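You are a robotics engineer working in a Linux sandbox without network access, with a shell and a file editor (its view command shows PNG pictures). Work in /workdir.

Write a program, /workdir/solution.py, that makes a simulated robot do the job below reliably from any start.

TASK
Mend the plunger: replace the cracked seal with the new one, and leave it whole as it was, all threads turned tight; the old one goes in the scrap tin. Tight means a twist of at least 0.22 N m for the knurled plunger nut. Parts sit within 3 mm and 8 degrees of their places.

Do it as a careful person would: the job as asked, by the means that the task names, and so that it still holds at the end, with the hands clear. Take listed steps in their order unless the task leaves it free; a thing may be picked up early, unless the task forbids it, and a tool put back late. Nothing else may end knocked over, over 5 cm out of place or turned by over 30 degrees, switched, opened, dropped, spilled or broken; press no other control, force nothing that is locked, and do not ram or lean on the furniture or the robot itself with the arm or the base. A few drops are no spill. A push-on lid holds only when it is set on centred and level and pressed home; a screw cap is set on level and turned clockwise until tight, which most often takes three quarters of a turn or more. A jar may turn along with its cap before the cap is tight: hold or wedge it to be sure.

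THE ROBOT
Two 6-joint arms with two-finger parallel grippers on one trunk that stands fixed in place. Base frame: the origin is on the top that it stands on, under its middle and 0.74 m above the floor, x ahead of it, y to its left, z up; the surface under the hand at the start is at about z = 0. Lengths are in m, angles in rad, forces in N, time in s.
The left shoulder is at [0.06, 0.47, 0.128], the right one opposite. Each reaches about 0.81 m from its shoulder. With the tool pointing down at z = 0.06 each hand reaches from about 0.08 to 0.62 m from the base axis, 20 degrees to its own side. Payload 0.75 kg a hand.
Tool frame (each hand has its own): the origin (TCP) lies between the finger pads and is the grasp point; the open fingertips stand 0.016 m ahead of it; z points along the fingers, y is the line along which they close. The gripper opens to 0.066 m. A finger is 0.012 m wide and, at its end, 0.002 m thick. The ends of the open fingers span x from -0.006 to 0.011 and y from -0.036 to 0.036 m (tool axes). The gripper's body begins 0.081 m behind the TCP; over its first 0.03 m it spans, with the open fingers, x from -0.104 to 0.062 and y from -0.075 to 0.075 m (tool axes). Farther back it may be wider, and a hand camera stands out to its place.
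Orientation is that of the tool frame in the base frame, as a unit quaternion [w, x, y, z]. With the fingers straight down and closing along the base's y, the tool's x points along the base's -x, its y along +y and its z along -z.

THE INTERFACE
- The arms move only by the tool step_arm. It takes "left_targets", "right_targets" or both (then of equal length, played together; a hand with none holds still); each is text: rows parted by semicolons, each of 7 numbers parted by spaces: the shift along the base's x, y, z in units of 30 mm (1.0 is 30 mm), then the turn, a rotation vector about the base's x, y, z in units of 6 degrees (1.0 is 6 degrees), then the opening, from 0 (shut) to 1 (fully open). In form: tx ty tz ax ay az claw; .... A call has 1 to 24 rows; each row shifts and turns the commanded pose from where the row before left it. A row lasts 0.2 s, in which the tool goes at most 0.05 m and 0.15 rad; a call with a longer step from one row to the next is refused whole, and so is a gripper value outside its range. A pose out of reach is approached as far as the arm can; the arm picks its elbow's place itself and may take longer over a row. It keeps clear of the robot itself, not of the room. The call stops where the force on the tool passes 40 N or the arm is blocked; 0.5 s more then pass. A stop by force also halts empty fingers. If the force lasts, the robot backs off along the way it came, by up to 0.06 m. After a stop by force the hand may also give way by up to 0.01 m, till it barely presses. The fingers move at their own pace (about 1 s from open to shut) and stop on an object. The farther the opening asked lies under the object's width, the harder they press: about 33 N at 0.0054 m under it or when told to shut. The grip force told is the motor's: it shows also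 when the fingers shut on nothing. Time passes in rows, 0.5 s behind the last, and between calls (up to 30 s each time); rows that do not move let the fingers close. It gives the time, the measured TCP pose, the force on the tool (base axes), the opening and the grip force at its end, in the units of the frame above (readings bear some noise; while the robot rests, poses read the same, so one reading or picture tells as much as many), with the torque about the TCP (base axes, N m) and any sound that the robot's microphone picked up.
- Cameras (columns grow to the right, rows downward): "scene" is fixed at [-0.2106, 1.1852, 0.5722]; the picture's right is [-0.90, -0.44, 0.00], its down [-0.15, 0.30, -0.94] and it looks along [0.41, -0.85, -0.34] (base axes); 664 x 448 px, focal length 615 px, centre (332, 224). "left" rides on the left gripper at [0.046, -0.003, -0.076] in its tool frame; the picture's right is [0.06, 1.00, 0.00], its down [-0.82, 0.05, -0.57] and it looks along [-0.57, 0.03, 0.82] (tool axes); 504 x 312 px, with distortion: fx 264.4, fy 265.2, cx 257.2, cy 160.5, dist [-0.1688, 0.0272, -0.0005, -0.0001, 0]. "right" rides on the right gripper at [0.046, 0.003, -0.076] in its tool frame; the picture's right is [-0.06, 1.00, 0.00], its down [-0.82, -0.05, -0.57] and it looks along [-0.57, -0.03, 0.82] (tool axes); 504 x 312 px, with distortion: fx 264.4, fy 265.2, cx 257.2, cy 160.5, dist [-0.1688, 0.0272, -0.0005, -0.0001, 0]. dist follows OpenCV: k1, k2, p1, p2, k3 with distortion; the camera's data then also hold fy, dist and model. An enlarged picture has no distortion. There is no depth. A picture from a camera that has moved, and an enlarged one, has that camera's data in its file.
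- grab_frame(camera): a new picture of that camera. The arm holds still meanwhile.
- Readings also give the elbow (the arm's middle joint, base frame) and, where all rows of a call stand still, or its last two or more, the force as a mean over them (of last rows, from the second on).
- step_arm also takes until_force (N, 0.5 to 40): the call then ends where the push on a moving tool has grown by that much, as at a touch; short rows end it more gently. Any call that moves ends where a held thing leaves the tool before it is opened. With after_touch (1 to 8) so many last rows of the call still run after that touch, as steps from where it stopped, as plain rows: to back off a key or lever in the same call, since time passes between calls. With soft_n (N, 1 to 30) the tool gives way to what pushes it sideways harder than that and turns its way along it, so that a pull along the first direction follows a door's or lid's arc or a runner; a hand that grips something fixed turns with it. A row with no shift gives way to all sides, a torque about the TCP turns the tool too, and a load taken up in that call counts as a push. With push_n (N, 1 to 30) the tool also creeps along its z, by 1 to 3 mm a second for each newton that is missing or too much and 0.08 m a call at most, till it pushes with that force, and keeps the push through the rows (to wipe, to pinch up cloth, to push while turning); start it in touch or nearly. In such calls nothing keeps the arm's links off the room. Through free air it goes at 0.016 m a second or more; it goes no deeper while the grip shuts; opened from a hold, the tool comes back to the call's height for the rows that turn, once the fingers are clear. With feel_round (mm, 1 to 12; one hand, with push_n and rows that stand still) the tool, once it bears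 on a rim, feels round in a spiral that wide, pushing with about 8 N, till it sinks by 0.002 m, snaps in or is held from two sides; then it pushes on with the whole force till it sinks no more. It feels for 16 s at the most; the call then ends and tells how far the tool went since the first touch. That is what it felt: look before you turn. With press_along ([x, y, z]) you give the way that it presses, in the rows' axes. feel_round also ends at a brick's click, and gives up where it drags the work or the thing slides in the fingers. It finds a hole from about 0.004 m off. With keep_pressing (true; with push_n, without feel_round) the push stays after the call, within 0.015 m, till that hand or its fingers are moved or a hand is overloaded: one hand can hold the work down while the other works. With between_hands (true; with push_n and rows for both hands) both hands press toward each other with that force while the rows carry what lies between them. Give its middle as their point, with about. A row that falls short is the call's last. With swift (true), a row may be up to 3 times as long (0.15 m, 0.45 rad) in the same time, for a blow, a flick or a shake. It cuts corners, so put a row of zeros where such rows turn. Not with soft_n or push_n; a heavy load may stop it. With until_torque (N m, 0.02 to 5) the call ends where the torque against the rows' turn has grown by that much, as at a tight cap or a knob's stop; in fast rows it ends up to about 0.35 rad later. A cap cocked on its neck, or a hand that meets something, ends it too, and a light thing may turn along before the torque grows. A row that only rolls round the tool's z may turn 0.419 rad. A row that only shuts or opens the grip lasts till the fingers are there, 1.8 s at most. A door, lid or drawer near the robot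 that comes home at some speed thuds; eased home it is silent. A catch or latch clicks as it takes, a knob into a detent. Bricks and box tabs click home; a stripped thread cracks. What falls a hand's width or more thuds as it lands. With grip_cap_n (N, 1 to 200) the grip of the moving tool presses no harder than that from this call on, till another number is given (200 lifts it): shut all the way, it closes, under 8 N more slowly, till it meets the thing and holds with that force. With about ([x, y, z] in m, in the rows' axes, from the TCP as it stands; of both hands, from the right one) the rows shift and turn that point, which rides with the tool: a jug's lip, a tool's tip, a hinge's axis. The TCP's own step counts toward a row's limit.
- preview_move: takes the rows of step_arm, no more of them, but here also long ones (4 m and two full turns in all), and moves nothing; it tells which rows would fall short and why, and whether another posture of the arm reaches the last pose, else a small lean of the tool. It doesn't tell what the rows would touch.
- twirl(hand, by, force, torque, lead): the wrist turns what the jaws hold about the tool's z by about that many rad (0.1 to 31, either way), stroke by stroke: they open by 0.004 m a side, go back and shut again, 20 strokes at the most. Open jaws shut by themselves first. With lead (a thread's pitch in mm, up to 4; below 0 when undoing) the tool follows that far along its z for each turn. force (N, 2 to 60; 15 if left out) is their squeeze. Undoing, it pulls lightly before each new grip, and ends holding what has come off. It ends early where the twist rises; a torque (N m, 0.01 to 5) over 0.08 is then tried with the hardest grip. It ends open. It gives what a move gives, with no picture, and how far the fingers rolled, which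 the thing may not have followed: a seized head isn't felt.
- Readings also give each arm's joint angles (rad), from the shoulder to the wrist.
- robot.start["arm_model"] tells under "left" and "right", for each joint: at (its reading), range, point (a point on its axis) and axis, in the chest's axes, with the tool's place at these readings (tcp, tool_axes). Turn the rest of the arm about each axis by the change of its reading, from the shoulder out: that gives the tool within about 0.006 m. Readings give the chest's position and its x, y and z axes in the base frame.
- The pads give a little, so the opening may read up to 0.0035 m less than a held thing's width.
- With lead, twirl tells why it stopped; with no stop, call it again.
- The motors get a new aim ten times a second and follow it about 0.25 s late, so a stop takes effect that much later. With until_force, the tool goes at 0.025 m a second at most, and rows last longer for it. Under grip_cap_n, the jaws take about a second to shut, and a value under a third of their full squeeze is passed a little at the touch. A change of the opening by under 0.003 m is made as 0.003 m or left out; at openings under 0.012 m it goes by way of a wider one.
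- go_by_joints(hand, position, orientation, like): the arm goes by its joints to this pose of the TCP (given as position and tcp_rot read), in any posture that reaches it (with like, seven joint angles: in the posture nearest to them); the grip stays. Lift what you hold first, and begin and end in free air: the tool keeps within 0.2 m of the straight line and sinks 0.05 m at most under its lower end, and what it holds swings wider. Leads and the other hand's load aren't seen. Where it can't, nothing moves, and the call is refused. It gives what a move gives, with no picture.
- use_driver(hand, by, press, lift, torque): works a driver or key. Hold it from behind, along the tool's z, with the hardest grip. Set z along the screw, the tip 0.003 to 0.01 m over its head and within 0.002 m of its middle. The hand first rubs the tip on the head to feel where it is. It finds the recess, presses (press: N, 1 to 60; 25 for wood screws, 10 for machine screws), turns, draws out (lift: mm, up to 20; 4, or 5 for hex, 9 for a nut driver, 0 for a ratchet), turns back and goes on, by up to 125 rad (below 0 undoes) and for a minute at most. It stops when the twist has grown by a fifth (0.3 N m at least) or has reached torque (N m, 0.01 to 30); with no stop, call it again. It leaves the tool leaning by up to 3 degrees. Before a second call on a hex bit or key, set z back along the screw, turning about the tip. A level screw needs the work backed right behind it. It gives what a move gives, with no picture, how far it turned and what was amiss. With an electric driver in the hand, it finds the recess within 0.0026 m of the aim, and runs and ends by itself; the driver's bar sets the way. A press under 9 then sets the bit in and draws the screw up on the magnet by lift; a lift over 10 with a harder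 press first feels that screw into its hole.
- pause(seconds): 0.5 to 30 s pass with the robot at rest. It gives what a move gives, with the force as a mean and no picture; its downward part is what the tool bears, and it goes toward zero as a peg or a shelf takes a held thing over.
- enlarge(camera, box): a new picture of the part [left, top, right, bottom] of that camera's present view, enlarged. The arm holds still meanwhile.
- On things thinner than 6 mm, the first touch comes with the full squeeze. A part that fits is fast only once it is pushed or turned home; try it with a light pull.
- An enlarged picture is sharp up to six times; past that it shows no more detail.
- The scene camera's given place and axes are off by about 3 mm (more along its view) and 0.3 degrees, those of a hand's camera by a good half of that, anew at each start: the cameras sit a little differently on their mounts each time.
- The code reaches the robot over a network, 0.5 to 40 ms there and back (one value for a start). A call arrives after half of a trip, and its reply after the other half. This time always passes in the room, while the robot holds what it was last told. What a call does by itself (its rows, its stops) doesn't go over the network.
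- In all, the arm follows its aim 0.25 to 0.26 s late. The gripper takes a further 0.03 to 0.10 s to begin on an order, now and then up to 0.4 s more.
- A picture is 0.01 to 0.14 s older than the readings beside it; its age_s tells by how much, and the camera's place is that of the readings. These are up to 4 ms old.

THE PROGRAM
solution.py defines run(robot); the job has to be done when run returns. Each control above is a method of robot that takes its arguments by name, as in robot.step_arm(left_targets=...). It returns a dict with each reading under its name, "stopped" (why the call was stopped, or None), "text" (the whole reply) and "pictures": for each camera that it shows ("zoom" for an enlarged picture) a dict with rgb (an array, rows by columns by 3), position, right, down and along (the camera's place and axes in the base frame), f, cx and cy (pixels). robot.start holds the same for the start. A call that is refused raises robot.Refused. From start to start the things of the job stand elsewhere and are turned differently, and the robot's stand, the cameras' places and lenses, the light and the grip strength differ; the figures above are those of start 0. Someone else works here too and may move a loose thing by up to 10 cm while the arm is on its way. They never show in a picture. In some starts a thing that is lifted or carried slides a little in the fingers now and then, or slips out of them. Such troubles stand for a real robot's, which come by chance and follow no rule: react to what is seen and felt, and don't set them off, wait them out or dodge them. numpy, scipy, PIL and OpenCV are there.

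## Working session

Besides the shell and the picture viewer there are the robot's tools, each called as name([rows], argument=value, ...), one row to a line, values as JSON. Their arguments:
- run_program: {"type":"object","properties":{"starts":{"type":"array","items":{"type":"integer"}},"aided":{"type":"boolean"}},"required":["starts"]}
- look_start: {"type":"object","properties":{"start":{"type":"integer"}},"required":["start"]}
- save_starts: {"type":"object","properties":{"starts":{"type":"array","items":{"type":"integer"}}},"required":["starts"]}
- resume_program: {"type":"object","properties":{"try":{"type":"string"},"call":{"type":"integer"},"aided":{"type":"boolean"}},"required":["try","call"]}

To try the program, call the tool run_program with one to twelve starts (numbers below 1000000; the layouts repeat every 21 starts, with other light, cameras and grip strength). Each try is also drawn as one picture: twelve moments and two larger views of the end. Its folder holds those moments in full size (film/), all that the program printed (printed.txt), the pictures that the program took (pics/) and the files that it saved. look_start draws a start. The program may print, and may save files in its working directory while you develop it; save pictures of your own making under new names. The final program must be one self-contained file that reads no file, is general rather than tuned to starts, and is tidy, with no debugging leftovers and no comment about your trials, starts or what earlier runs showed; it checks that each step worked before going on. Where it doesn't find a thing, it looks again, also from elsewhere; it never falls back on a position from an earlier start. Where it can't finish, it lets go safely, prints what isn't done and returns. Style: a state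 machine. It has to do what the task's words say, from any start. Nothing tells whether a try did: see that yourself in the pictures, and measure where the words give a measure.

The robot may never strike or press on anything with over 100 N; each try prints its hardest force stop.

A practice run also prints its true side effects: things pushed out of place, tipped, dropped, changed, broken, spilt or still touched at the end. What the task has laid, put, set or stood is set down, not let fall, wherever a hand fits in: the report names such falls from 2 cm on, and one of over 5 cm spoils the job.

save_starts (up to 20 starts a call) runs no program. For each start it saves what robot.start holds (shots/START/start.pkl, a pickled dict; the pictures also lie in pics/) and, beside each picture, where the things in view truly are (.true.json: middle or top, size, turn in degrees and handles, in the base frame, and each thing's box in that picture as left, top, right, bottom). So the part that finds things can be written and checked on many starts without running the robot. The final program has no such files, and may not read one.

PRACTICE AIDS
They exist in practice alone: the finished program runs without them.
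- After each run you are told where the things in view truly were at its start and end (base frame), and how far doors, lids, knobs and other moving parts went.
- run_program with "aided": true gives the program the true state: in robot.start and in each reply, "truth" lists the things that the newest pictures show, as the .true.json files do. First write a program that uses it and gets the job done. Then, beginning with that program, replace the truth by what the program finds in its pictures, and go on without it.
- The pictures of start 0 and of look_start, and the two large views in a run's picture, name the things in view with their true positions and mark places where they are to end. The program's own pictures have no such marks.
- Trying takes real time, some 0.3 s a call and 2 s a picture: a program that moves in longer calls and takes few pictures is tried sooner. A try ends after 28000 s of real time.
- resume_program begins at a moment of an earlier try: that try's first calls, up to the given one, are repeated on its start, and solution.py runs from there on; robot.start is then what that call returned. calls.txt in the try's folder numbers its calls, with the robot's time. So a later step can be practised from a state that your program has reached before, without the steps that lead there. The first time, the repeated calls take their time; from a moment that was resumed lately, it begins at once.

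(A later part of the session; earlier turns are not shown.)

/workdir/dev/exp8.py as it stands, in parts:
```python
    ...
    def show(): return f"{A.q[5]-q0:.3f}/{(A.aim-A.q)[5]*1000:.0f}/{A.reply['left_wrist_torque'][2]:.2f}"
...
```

View /tmp/show.png

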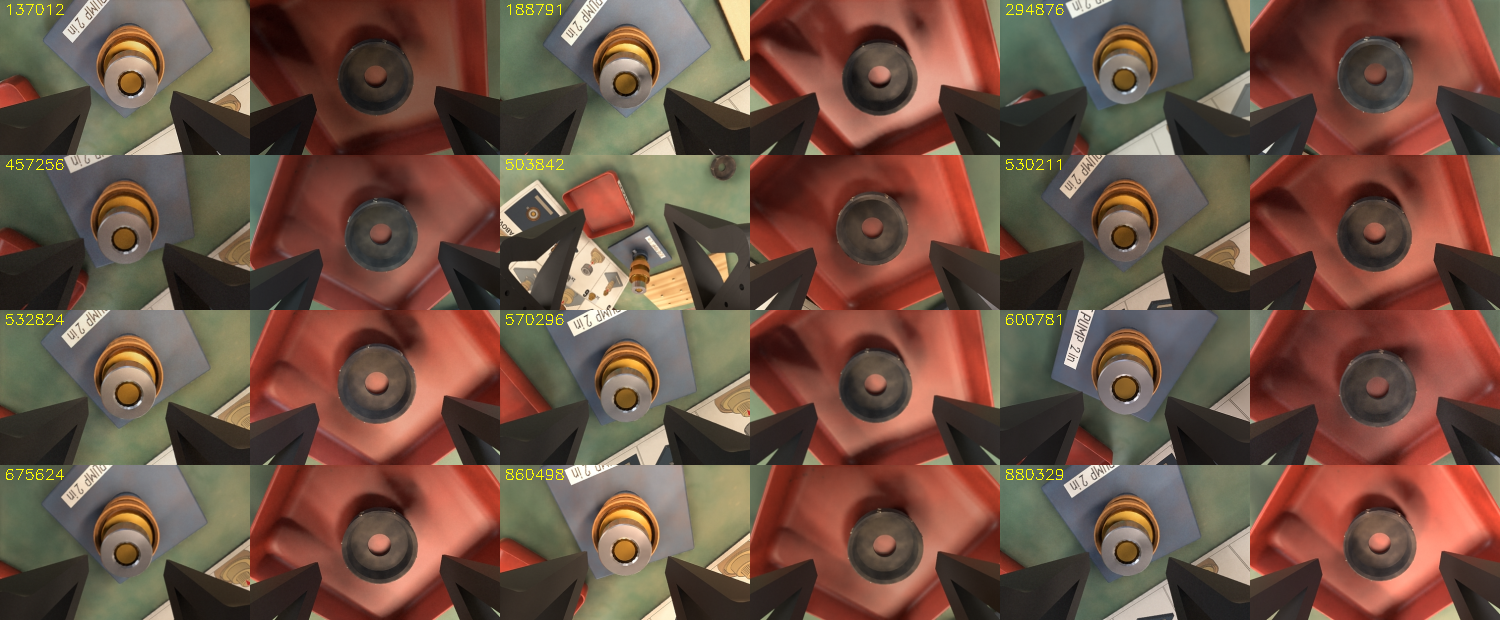

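run_program(starts=[322267,200053,844762,383527,881904,973358,474367,130872,432758,201366,549659,812836])

```text
start 322267: the program ran to its end; ended at 490 s after 417 calls; force stops 0; side effects: none; picture: runs/047_start322267/film.png
truly, at the start (base frame, m): plunger stand middle [0.377, 0.161, 0.065], turned -87.0 degrees; seal middle [0.33, 0.357, 0.017], turned 91.0 degrees; brass spacer middle [0.377, 0.161, 0.073], turned -87.0 degrees; seal middle [0.377, 0.161, 0.094], turned -87.0 degrees; brass follower middle [0.377, 0.161, 0.102], turned -87.0 degrees; knurled plunger nut middle [0.377, 0.161, 0.123], turned -87.0 degrees; cracked seal middle [0.377, 0.161, 0.064], turned -87.0 degrees; scrap tin top [0.353, -0.087, 0.004], turned -92.0 degrees; scrap tin middle [0.353, -0.087, 0.018], turned -92.0 degrees; plunger parts board middle [0.33, 0.4, 0.008], turned -93.0 degrees; plunger leaflet middle [0.613, 0.12, 0.133], turned -90.0 degrees
truly, at the end (base frame, m): plunger stand middle [0.377, 0.161, 0.065], turned -87.0 degrees; seal middle [0.376, 0.162, 0.064], turned 115.0 degrees; brass spacer middle [0.377, 0.161, 0.073], turned -104.0 degrees; seal middle [0.377, 0.161, 0.094], turned -120.0 degrees; brass follower middle [0.377, 0.162, 0.102], turned -105.0 degrees; knurled plunger nut middle [0.377, 0.161, 0.123], turned 50.0 degrees; cracked seal middle [0.355, -0.089, 0.012], turned -66.0 degrees; scrap tin top [0.353, -0.087, 0.004], turned -92.0 degrees; plunger parts board middle [0.33, 0.4, 0.008], turned -93.0 degrees; brown shorts middle [0.311, -0.482, 0.032], its own corners (two of the hem, then the upper outer ends) [[0.268, -0.443, 0.001], [0.288, -0.55, 0.001], [0.316, -0.561, 0.023], [0.225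, -0.45, 0.001]], the middle of its top edge [0.324, -0.562, 0.051], 21% lying open; scrap tin middle [0.353, -0.087, 0.018], turned -92.0 degrees
Done: the new seal is in, the nut is tight and the cracked seal lies in the tin.

start 200053: the program ran to its end; ended at 513 s after 458 calls; force stops 0; side effects: none; picture: runs/047_start200053/film.png
truly, at the start (base frame, m): plunger stand middle [0.408, 0.081, 0.065], turned -74.0 degrees; seal middle [0.435, 0.417, 0.017], turned -175.0 degrees; brass spacer middle [0.408, 0.081, 0.073], turned -74.0 degrees; seal middle [0.408, 0.081, 0.094], turned -74.0 degrees; brass follower middle [0.408, 0.081, 0.102], turned -74.0 degrees; knurled plunger nut middle [0.408, 0.081, 0.123], turned -74.0 degrees; cracked seal middle [0.408, 0.081, 0.064], turned -74.0 degrees; scrap tin top [0.35, -0.104, 0.004], turned -76.0 degrees; scrap tin middle [0.35, -0.104, 0.018], turned -76.0 degrees; plunger parts board middle [0.329, 0.389, 0.008], turned -91.0 degrees; plunger leaflet middle [0.611, 0.118, 0.133], turned -91.0 degrees
truly, at the end (base frame, m): plunger stand middle [0.407, 0.082, 0.065], turned -74.0 degrees; seal middle [0.407, 0.082, 0.064], turned -157.0 degrees; brass spacer middle [0.407, 0.082, 0.073], turned -93.0 degrees; seal middle [0.407, 0.081, 0.094], turned -92.0 degrees; brass follower middle [0.407, 0.081, 0.102], turned -75.0 degrees; knurled plunger nut middle [0.407, 0.082, 0.123], turned 157.0 degrees; cracked seal middle [0.348, -0.106, 0.012], turned -45.0 degrees; scrap tin top [0.35, -0.104, 0.004], turned -76.0 degrees; plunger parts board middle [0.329, 0.389, 0.008], turned -91.0 degrees; brown shorts middle [0.311, -0.482, 0.032], its own corners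 (two of the hem, then the upper outer ends) [[0.268, -0.443, 0.001], [0.288, -0.55, 0.001], [0.316, -0.561, 0.023], [0.225, -0.45, 0.001]], the middle of its top edge [0.324, -0.562, 0.051], 21% lying open; scrap tin middle [0.35, -0.104, 0.018], turned -76.0 degrees; filter bowl middle [0.321, 0.485, -0.162], turned -90.0 degrees
Done: the new seal is in, the nut is tight and the cracked seal lies in the tin.

start 844762: the program ran to its end; ended at 483 s after 407 calls; force stops 0; side effects: none; picture: runs/047_start844762/film.png
truly, at the start (base frame, m): plunger stand middle [0.377, 0.131, 0.065], turned -109.0 degrees; seal middle [0.325, 0.399, 0.017], turned 32.0 degrees; brass spacer middle [0.377, 0.131, 0.073], turned -109.0 degrees; seal middle [0.377, 0.131, 0.094], turned -109.0 degrees; brass follower middle [0.377, 0.131, 0.102], turned -109.0 degrees; knurled plunger nut middle [0.377, 0.131, 0.123], turned -109.0 degrees; cracked seal middle [0.377, 0.131, 0.064], turned -109.0 degrees; scrap tin top [0.4, -0.066, 0.004], turned -73.0 degrees; brown shorts middle [0.311, -0.482, 0.032], its own corners (two of the hem, then the upper outer ends) [[0.268, -0.443, 0.001], [0.288, -0.55, 0.001], [0.316, -0.561, 0.023], [0.225, -0.45, 0.001]], the middle of its top edge [0.324, -0.562, 0.051], 21% lying open; plunger parts board middle [0.334, 0.391, 0.008], turned -90.0 degrees; plunger leaflet middle [0.621, 0.125, 0.133], turned -90.0 degrees; scrap tin middle [0.4, -0.066, 0.018], turned -73.0 degrees
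truly, at the end (base frame, m): plunger stand middle [0.377, 0.131, 0.065], turned -109.0 degrees; seal middle [0.377, 0.131, 0.064], turned 59.0 degrees; brass spacer middle [0.377, 0.131, 0.073], turned -125.0 degrees; seal middle [0.377, 0.131, 0.094], turned -139.0 degrees; brass follower middle [0.377, 0.131, 0.102], turned -125.0 degrees; knurled plunger nut middle [0.377, 0.131, 0.123], turned 71.0 degrees; cracked seal middle [0.401, -0.066, 0.012], turned -87.0 degrees; scrap tin top [0.4, -0.066, 0.004], turned -73.0 degrees; plunger parts board middle [0.334, 0.391, 0.008], turned -90.0 degrees; brown shorts middle [0.311, -0.482, 0.032], its own corners (two of the hem, then the upper outer ends) [[0.268, -0.443, 0.001], [0.288, -0.55, 0.001], [0.316, -0.561, 0.023], [0.225, -0.45, 0.001]], the middle of its top edge [0.324, -0.562, 0.051], 21% lying open; scrap tin middle [0.4, -0.066, 0.018], turned -73.0 degrees
Done: the new seal is in, the nut is tight and the cracked seal lies in the tin.

start 383527: the program ran to its end; ended at 487 s after 415 calls; force stops 0; side effects: none; picture: runs/047_start383527/film.png
truly, at the start (base frame, m): plunger stand middle [0.397, 0.109, 0.065], turned -98.0 degrees; seal middle [0.394, 0.371, 0.017], turned 90.0 degrees; brass spacer middle [0.397, 0.109, 0.073], turned -98.0 degrees; seal middle [0.397, 0.109, 0.094], turned -98.0 degrees; brass follower middle [0.397, 0.109, 0.102], turned -98.0 degrees; knurled plunger nut middle [0.397, 0.109, 0.123], turned -98.0 degrees; cracked seal middle [0.397, 0.109, 0.064], turned -98.0 degrees; scrap tin top [0.341, -0.084, 0.004], turned -71.0 degrees; scrap tin middle [0.341, -0.084, 0.018], turned -71.0 degrees; plunger parts board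 middle [0.325, 0.382, 0.008], turned -93.0 degrees; plunger leaflet middle [0.61, 0.114, 0.133], turned -91.0 degrees
truly, at the end (base frame, m): plunger stand middle [0.397, 0.11, 0.065], turned -97.0 degrees; seal middle [0.397, 0.11, 0.064], turned 105.0 degrees; brass spacer middle [0.397, 0.11, 0.073], turned -111.0 degrees; seal middle [0.396, 0.111, 0.094], turned -113.0 degrees; brass follower middle [0.397, 0.11, 0.102], turned -123.0 degrees; knurled plunger nut middle [0.397, 0.11, 0.123], turned -67.0 degrees; cracked seal middle [0.341, -0.086, 0.012], turned -68.0 degrees; scrap tin top [0.341, -0.084, 0.004], turned -71.0 degrees; plunger parts board middle [0.325, 0.382, 0.008], turned -93.0 degrees; brown shorts middle [0.311, -0.482, 0.032], its own corners (two of the hem, then the upper outer ends) [[0.268, -0.443, 0.001], [0.288, -0.55, 0.001], [0.316, -0.561, 0.023], [0.225, -0.45, 0.001]], the middle of its top edge [0.324, -0.562, 0.051], 21% lying open; scrap tin middle [0.341, -0.084, 0.018], turned -71.0 degrees
Done: the new seal is in, the nut is tight and the cracked seal lies in the tin.

start 881904: the program ran to its end; ended at 505 s after 431 calls; force stops 0; side effects: none; picture: runs/047_start881904/film.png
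truly, at the start (base frame, m): plunger stand middle [0.407, 0.142, 0.065], turned -100.0 degrees; seal middle [0.432, 0.482, 0.017], turned 159.0 degrees; brass spacer middle [0.407, 0.142, 0.073], turned -100.0 degrees; seal middle [0.407, 0.142, 0.094], turned -100.0 degrees; brass follower middle [0.407, 0.142, 0.102], turned -100.0 degrees; knurled plunger nut middle [0.407, 0.142, 0.123], turned -100.0 degrees; cracked seal middle [0.407, 0.142, 0.064], turned -100.0 degrees; scrap tin top [0.364, -0.084, 0.004], turned -85.0 degrees; brown shorts middle [0.311, -0.482, 0.032], its own corners (two of the hem, then the upper outer ends) [[0.268, -0.443, 0.001], [0.288, -0.55, 0.001], [0.316, -0.561, 0.023], [0.225, -0.45, 0.001]], the middle of its top edge [0.324, -0.562, 0.051], 21% lying open; plunger leaflet middle [0.613, 0.12, 0.133], turned -90.0 degrees; plunger parts board middle [0.33, 0.436, 0.008], turned -92.0 degrees; scrap tin middle [0.364, -0.084, 0.018], turned -85.0 degrees
truly, at the end (base frame, m): plunger stand middle [0.407, 0.142, 0.065], turned -100.0 degrees; seal middle [0.407, 0.141, 0.064], turned -173.0 degrees; seal middle [0.407, 0.141, 0.094], turned -118.0 degrees; brass follower middle [0.407, 0.141, 0.102], turned -112.0 degrees; knurled plunger nut middle [0.407, 0.142, 0.123], turned 43.0 degrees; cracked seal middle [0.366, -0.083, 0.012], turned -77.0 degrees; scrap tin top [0.364, -0.084, 0.004], turned -85.0 degrees; plunger parts board middle [0.33, 0.436, 0.008], turned -92.0 degrees; brown shorts middle [0.311, -0.482, 0.032], its own corners (two of the hem, then the upper outer ends) [[0.268, -0.443, 0.001], [0.288, -0.55, 0.001], [0.316, -0.561, 0.023], [0.225, -0.45, 0.001]], the middle of its top edge [0.324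, -0.562, 0.051], 21% lying open; scrap tin middle [0.364, -0.084, 0.018], turned -85.0 degrees
Setback in lift_off: stopped in row 5 (left hand): the held thing left the tool; the commanded pose is now the measured one
Done: the new seal is in, the nut is tight and the cracked seal lies in the tin.

start 973358: the program ran to its end; ended at 509 s after 450 calls; force stops 0; side effects: none; picture: runs/047_start973358/film.png
truly, at the start (base frame, m): plunger stand middle [0.387, 0.137, 0.065], turned -89.0 degrees; seal middle [0.327, 0.451, 0.017], turned -153.0 degrees; brass spacer middle [0.387, 0.137, 0.073], turned -89.0 degrees; seal middle [0.387, 0.137, 0.094], turned -89.0 degrees; brass follower middle [0.387, 0.137, 0.102], turned -89.0 degrees; knurled plunger nut middle [0.387, 0.137, 0.123], turned -89.0 degrees; cracked seal middle [0.387, 0.137, 0.064], turned -89.0 degrees; scrap tin top [0.359, -0.07, 0.004], turned -111.0 degrees; scrap tin middle [0.359, -0.07, 0.018], turned -111.0 degrees; plunger parts board middle [0.33, 0.394, 0.008], turned -90.0 degrees; plunger leaflet middle [0.613, 0.124, 0.133], turned -91.0 degrees
truly, at the end (base frame, m): plunger stand middle [0.387, 0.137, 0.065], turned -89.0 degrees; seal middle [0.388, 0.137, 0.064], turned -135.0 degrees; brass spacer middle [0.387, 0.138, 0.073], turned -121.0 degrees; seal middle [0.387, 0.138, 0.094], turned -108.0 degrees; brass follower middle [0.387, 0.138, 0.102], turned -91.0 degrees; knurled plunger nut middle [0.387, 0.137, 0.123], turned -123.0 degrees; cracked seal middle [0.36, -0.069, 0.012], turned -59.0 degrees; scrap tin top [0.359, -0.07, 0.004], turned -111.0 degrees; plunger parts board middle [0.33, 0.394, 0.008], turned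 -90.0 degrees; brown shorts middle [0.311, -0.482, 0.032], its own corners (two of the hem, then the upper outer ends) [[0.268, -0.443, 0.001], [0.288, -0.55, 0.001], [0.316, -0.561, 0.023], [0.225, -0.45, 0.001]], the middle of its top edge [0.325, -0.562, 0.051], 21% lying open; scrap tin middle [0.359, -0.07, 0.018], turned -111.0 degrees
Done: the new seal is in, the nut is tight and the cracked seal lies in the tin.

start 474367: the program ran to its end; ended at 513 s after 459 calls; force stops 0; side effects: none; picture: runs/047_start474367/film.png
truly, at the start (base frame, m): plunger stand middle [0.388, 0.066, 0.065], turned -73.0 degrees; seal middle [0.324, 0.281, 0.017], turned 95.0 degrees; brass spacer middle [0.388, 0.066, 0.073], turned -73.0 degrees; seal middle [0.388, 0.066, 0.094], turned -73.0 degrees; brass follower middle [0.388, 0.066, 0.102], turned -73.0 degrees; knurled plunger nut middle [0.388, 0.066, 0.123], turned -73.0 degrees; cracked seal middle [0.388, 0.066, 0.064], turned -73.0 degrees; scrap tin top [0.342, -0.141, 0.004], turned -70.0 degrees; scrap tin middle [0.342, -0.141, 0.018], turned -70.0 degrees; plunger parts board middle [0.333, 0.34, 0.008], turned -90.0 degrees; plunger leaflet middle [0.618, 0.073, 0.133], turned -88.0 degrees
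truly, at the end (base frame, m): plunger stand middle [0.388, 0.066, 0.065], turned -73.0 degrees; seal middle [0.388, 0.065, 0.064], turned 110.0 degrees; brass spacer middle [0.388, 0.066, 0.073], turned -84.0 degrees; seal middle [0.388, 0.065, 0.094], turned -89.0 degrees; brass follower middle [0.388, 0.066, 0.102], turned -71.0 degrees; knurled plunger nut middle [0.388, 0.066, 0.123], turned 94.0 degrees; cracked seal middle [0.341, -0.145, 0.012], turned -47.0 degrees; scrap tin top [0.342, -0.141, 0.004], turned -70.0 degrees; plunger parts board middle [0.333, 0.34, 0.008], turned -90.0 degrees; brown shorts middle [0.311, -0.532, 0.032], its own corners (two of the hem, then the upper outer ends) [[0.268, -0.493, 0.001], [0.288, -0.6, 0.001], [0.316, -0.611, 0.023], [0.225, -0.5, 0.001]], the middle of its top edge [0.325, -0.612, 0.051], 21% lying open; scrap tin middle [0.342, -0.141, 0.018], turned -70.0 degrees
Done: the new seal is in, the nut is tight and the cracked seal lies in the tin.

start 130872: the program ran to its end; ended at 499 s after 425 calls; force stops 0; side effects: none; picture: runs/047_start130872/film.png
truly, at the start (base frame, m): plunger stand middle [0.397, 0.114, 0.065], turned -64.0 degrees; seal middle [0.325, 0.449, 0.017], turned 119.0 degrees; brass spacer middle [0.397, 0.114, 0.073], turned -64.0 degrees; seal middle [0.397, 0.114, 0.094], turned -64.0 degrees; brass follower middle [0.397, 0.114, 0.102], turned -64.0 degrees; knurled plunger nut middle [0.397, 0.114, 0.123], turned -64.0 degrees; cracked seal middle [0.397, 0.114, 0.064], turned -64.0 degrees; scrap tin top [0.381, -0.098, 0.004], turned -115.0 degrees; scrap tin middle [0.381, -0.098, 0.018], turned -115.0 degrees; plunger parts board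 middle [0.333, 0.39, 0.008], turned -90.0 degrees; plunger leaflet middle [0.621, 0.088, 0.133], turned -90.0 degrees
truly, at the end (base frame, m): plunger stand middle [0.397, 0.114, 0.065], turned -64.0 degrees; seal middle [0.397, 0.114, 0.064], turned 136.0 degrees; brass spacer middle [0.397, 0.114, 0.073], turned -79.0 degrees; seal middle [0.397, 0.114, 0.094], turned -81.0 degrees; brass follower middle [0.397, 0.113, 0.102], turned -64.0 degrees; knurled plunger nut middle [0.397, 0.114, 0.123], turned 144.0 degrees; cracked seal middle [0.383, -0.098, 0.012], turned -37.0 degrees; scrap tin top [0.381, -0.098, 0.004], turned -115.0 degrees; plunger parts board middle [0.333, 0.39, 0.008], turned -90.0 degrees; brown shorts middle [0.311, -0.482, 0.032], its own corners (two of the hem, then the upper outer ends) [[0.268, -0.443, 0.001], [0.288, -0.55, 0.001], [0.316, -0.561, 0.023], [0.225, -0.45, 0.001]], the middle of its top edge [0.325, -0.562, 0.051], 21% lying open; scrap tin middle [0.381, -0.098, 0.018], turned -115.0 degrees
Done: the new seal is in, the nut is tight and the cracked seal lies in the tin.

start 432758: the program ran to its end; ended at 513 s after 466 calls; force stops 0; side effects: none; picture: runs/047_start432758/film.png
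truly, at the start (base frame, m): plunger stand middle [0.389, 0.151, 0.065], turned -128.0 degrees; seal middle [0.337, 0.481, 0.017], turned -147.0 degrees; brass spacer middle [0.389, 0.151, 0.073], turned -128.0 degrees; seal middle [0.389, 0.151, 0.094], turned -128.0 degrees; brass follower middle [0.389, 0.151, 0.102], turned -128.0 degrees; knurled plunger nut middle [0.389, 0.151, 0.123], turned -128.0 degrees; cracked seal middle [0.389, 0.151, 0.064], turned -128.0 degrees; scrap tin top [0.384, -0.037, 0.004], turned -94.0 degrees; scrap tin middle [0.384, -0.037, 0.018], turned -94.0 degrees; plunger parts board middle [0.333, 0.44, 0.008], turned -90.0 degrees; plunger leaflet middle [0.619, 0.168, 0.133], turned -90.0 degrees
truly, at the end (base frame, m): plunger stand middle [0.389, 0.151, 0.065], turned -128.0 degrees; seal middle [0.389, 0.151, 0.064], turned -120.0 degrees; brass spacer middle [0.39, 0.15, 0.073], turned -123.0 degrees; seal middle [0.389, 0.151, 0.094], turned -152.0 degrees; brass follower middle [0.389, 0.151, 0.102], turned -150.0 degrees; knurled plunger nut middle [0.389, 0.151, 0.123], turned 43.0 degrees; cracked seal middle [0.384, -0.035, 0.012], turned -100.0 degrees; scrap tin top [0.384, -0.037, 0.004], turned -94.0 degrees; plunger parts board middle [0.333, 0.44, 0.008], turned -90.0 degrees; brown shorts middle [0.311, -0.432, 0.032], its own corners (two of the hem, then the upper outer ends) [[0.268, -0.393, 0.001], [0.288, -0.5, 0.001], [0.316, -0.511, 0.023], [0.225, -0.4, 0.001]], the middle of its top edge [0.325, -0.512, 0.051], 21% lying open; scrap tin middle [0.384, -0.037, 0.018], turned -94.0 degrees; plunger leaflet middle [0.619, 0.168, 0.133], turned -90.0 degrees
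Done: the new seal is in, the nut is tight and the cracked seal lies in the tin.

start 201366: the program ran to its end; ended at 495 s after 447 calls; force stops 0; side effects: none; picture: runs/047_start201366/film.png
truly, at the start (base frame, m): plunger stand middle [0.394, 0.06, 0.065], turned -102.0 degrees; seal middle [0.384, 0.421, 0.017], turned 71.0 degrees; brass spacer middle [0.394, 0.06, 0.073], turned -102.0 degrees; seal middle [0.394, 0.06, 0.094], turned -102.0 degrees; brass follower middle [0.394, 0.06, 0.102], turned -102.0 degrees; knurled plunger nut middle [0.394, 0.06, 0.123], turned -102.0 degrees; cracked seal middle [0.394, 0.06, 0.064], turned -102.0 degrees; scrap tin top [0.329, -0.133, 0.004], turned -69.0 degrees; scrap tin middle [0.329, -0.133, 0.018], turned -69.0 degrees; plunger parts board middle [0.328, 0.341, 0.008], turned -91.0 degrees; plunger leaflet middle [0.621, 0.075, 0.133], turned -90.0 degrees
truly, at the end (base frame, m): plunger stand middle [0.394, 0.061, 0.065], turned -102.0 degrees; seal middle [0.394, 0.061, 0.064], turned 88.0 degrees; knurled plunger nut middle [0.394, 0.061, 0.123], turned 90.0 degrees; cracked seal middle [0.33, -0.134, 0.012], turned -77.0 degrees; scrap tin top [0.329, -0.133, 0.004], turned -69.0 degrees; plunger parts board middle [0.328, 0.341, 0.008], turned -91.0 degrees; brown shorts middle [0.311, -0.532, 0.032], its own corners (two of the hem, then the upper outer ends) [[0.268, -0.493, 0.001], [0.288, -0.6, 0.001], [0.316, -0.611, 0.023], [0.225, -0.5, 0.001]], the middle of its top edge [0.324, -0.612, 0.051], 21% lying open; scrap tin middle [0.329, -0.133, 0.018], turned -69.0 degrees
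Done: the new seal is in, the nut is tight and the cracked seal lies in the tin.

start 549659: the program ran to its end; ended at 516 s after 434 calls; force stops 0; side effects: none; picture: runs/047_start549659/film.png
truly, at the start (base frame, m): plunger stand middle [0.363, 0.097, 0.065], turned -91.0 degrees; seal middle [0.361, 0.354, 0.017], turned 66.0 degrees; brass spacer middle [0.363, 0.097, 0.073], turned -91.0 degrees; seal middle [0.363, 0.097, 0.094], turned -91.0 degrees; brass follower middle [0.363, 0.097, 0.102], turned -91.0 degrees; knurled plunger nut middle [0.363, 0.097, 0.123], turned -91.0 degrees; cracked seal middle [0.363, 0.097, 0.064], turned -91.0 degrees; scrap tin top [0.424, -0.073, 0.004], turned -80.0 degrees; scrap tin middle [0.424, -0.073, 0.018], turned -80.0 degrees; plunger leaflet middle [0.619, 0.146, 0.133], turned -91.0 degrees; plunger parts board middle [0.329, 0.398, 0.008], turned -90.0 degrees
truly, at the end (base frame, m): plunger stand middle [0.363, 0.096, 0.065], turned -91.0 degrees; seal middle [0.362, 0.096, 0.064], turned 81.0 degrees; brass spacer middle [0.362, 0.096, 0.073], turned -108.0 degrees; seal middle [0.362, 0.097, 0.094], turned -108.0 degrees; brass follower middle [0.362, 0.096, 0.102], turned -105.0 degrees; knurled plunger nut middle [0.363, 0.096, 0.123], turned 71.0 degrees; cracked seal middle [0.423, -0.073, 0.012], turned -79.0 degrees; scrap tin top [0.424, -0.073, 0.004], turned -80.0 degrees; plunger parts board middle [0.329, 0.398, 0.008], turned -90.0 degrees; brown shorts middle [0.311, -0.482, 0.032], its own corners (two of the hem, then the upper outer ends) [[0.268, -0.443, 0.001], [0.288, -0.55, 0.001], [0.316, -0.561, 0.023], [0.225, -0.45, 0.001]], the middle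 of its top edge [0.325, -0.562, 0.051], 21% lying open; scrap tin middle [0.424, -0.073, 0.018], turned -80.0 degrees; plunger leaflet middle [0.619, 0.146, 0.133], turned -91.0 degrees
Done: the new seal is in, the nut is tight and the cracked seal lies in the tin.

start 812836: the program ran to its end; ended at 511 s after 447 calls; force stops 0; side effects: none; picture: runs/047_start812836/film.png
truly, at the start (base frame, m): plunger stand middle [0.394, 0.141, 0.065], turned -86.0 degrees; seal middle [0.322, 0.287, 0.017], turned -2.0 degrees; brass spacer middle [0.394, 0.141, 0.073], turned -86.0 degrees; seal middle [0.394, 0.141, 0.094], turned -86.0 degrees; brass follower middle [0.394, 0.141, 0.102], turned -86.0 degrees; knurled plunger nut middle [0.394, 0.141, 0.123], turned -86.0 degrees; cracked seal middle [0.394, 0.141, 0.064], turned -86.0 degrees; scrap tin top [0.399, -0.036, 0.004], turned -101.0 degrees; scrap tin middle [0.399, -0.036, 0.018], turned -101.0 degrees; plunger parts board middle [0.333, 0.39, 0.008], turned -90.0 degrees; plunger leaflet middle [0.591, 0.029, 0.133], turned -90.0 degrees
truly, at the end (base frame, m): plunger stand middle [0.394, 0.141, 0.065], turned -86.0 degrees; seal middle [0.394, 0.14, 0.064], turned 18.0 degrees; brass spacer middle [0.395, 0.141, 0.073], turned -119.0 degrees; seal middle [0.394, 0.14, 0.094], turned -116.0 degrees; brass follower middle [0.394, 0.141, 0.102], turned -103.0 degrees; knurled plunger nut middle [0.394, 0.141, 0.123], turned 90.0 degrees; cracked seal middle [0.396, -0.034, 0.012], turned -79.0 degrees; scrap tin top [0.399, -0.036, 0.004], turned -101.0 degrees; plunger parts board middle [0.332, 0.39, 0.008], turned -90.0 degrees; brown shorts middle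 [0.311, -0.482, 0.032], its own corners (two of the hem, then the upper outer ends) [[0.268, -0.443, 0.001], [0.288, -0.55, 0.001], [0.316, -0.561, 0.023], [0.225, -0.45, 0.001]], the middle of its top edge [0.324, -0.562, 0.051], 21% lying open; scrap tin middle [0.399, -0.036, 0.018], turned -101.0 degrees
Done: the new seal is in, the nut is tight and the cracked seal lies in the tin.
```

```bash
cd /workdir && grep -n pause runs/046_start880329/calls.txt runs/047_start881904/calls.txt; python3 - <<'EOF'
import cv2,glob,numpy as np
rows=[]
for d in ('047_start881904','047_start201366'):
    ps=sorted(glob.glob(f'runs/{d}/pics/*.png'))
    k=max(i for i,p in enumerate(ps) if p.endswith('right.png') and i<len(ps)-3)
    film=cv2.imread(sorted(glob.glob(f'runs/{d}/film/*.png'))[-1])
    rows.append(np.hstack([cv2.resize(i,(500,310),interpolation=cv2.INTER_AREA) for i in (cv2.imread(ps[k-1]),cv2.imread(ps[k]),film)]))
for d in ('046_start880329','047_start881904'):
    calls=[l.split() for l in open(f'runs/{d}/calls.txt')]
    pause=[int(c[0]) for c in calls if c[3]=='pause'][0]
    pc=[int(c[0]) for c in calls if c[3] in('enlarge','grab_frame')]
    ps=sorted(p for p in glob.glob(f'runs/{d}/pics/*.png') if not p.split('/')[-1].startswith('000'))
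    k=sum(c<pause for c in pc)
    rows.append(np.hstack([cv2.resize(cv2.imread(p),(500,310),interpolation=cv2.INTER_AREA) for p in ps[k-1:k+2]]))
cv2.imwrite('/tmp/show.png',np.vstack(rows))
EOF
```

```text
runs/046_start880329/calls.txt:138:138 196.5 s pause
runs/047_start881904/calls.txt:91:91 130.5 s pause
```

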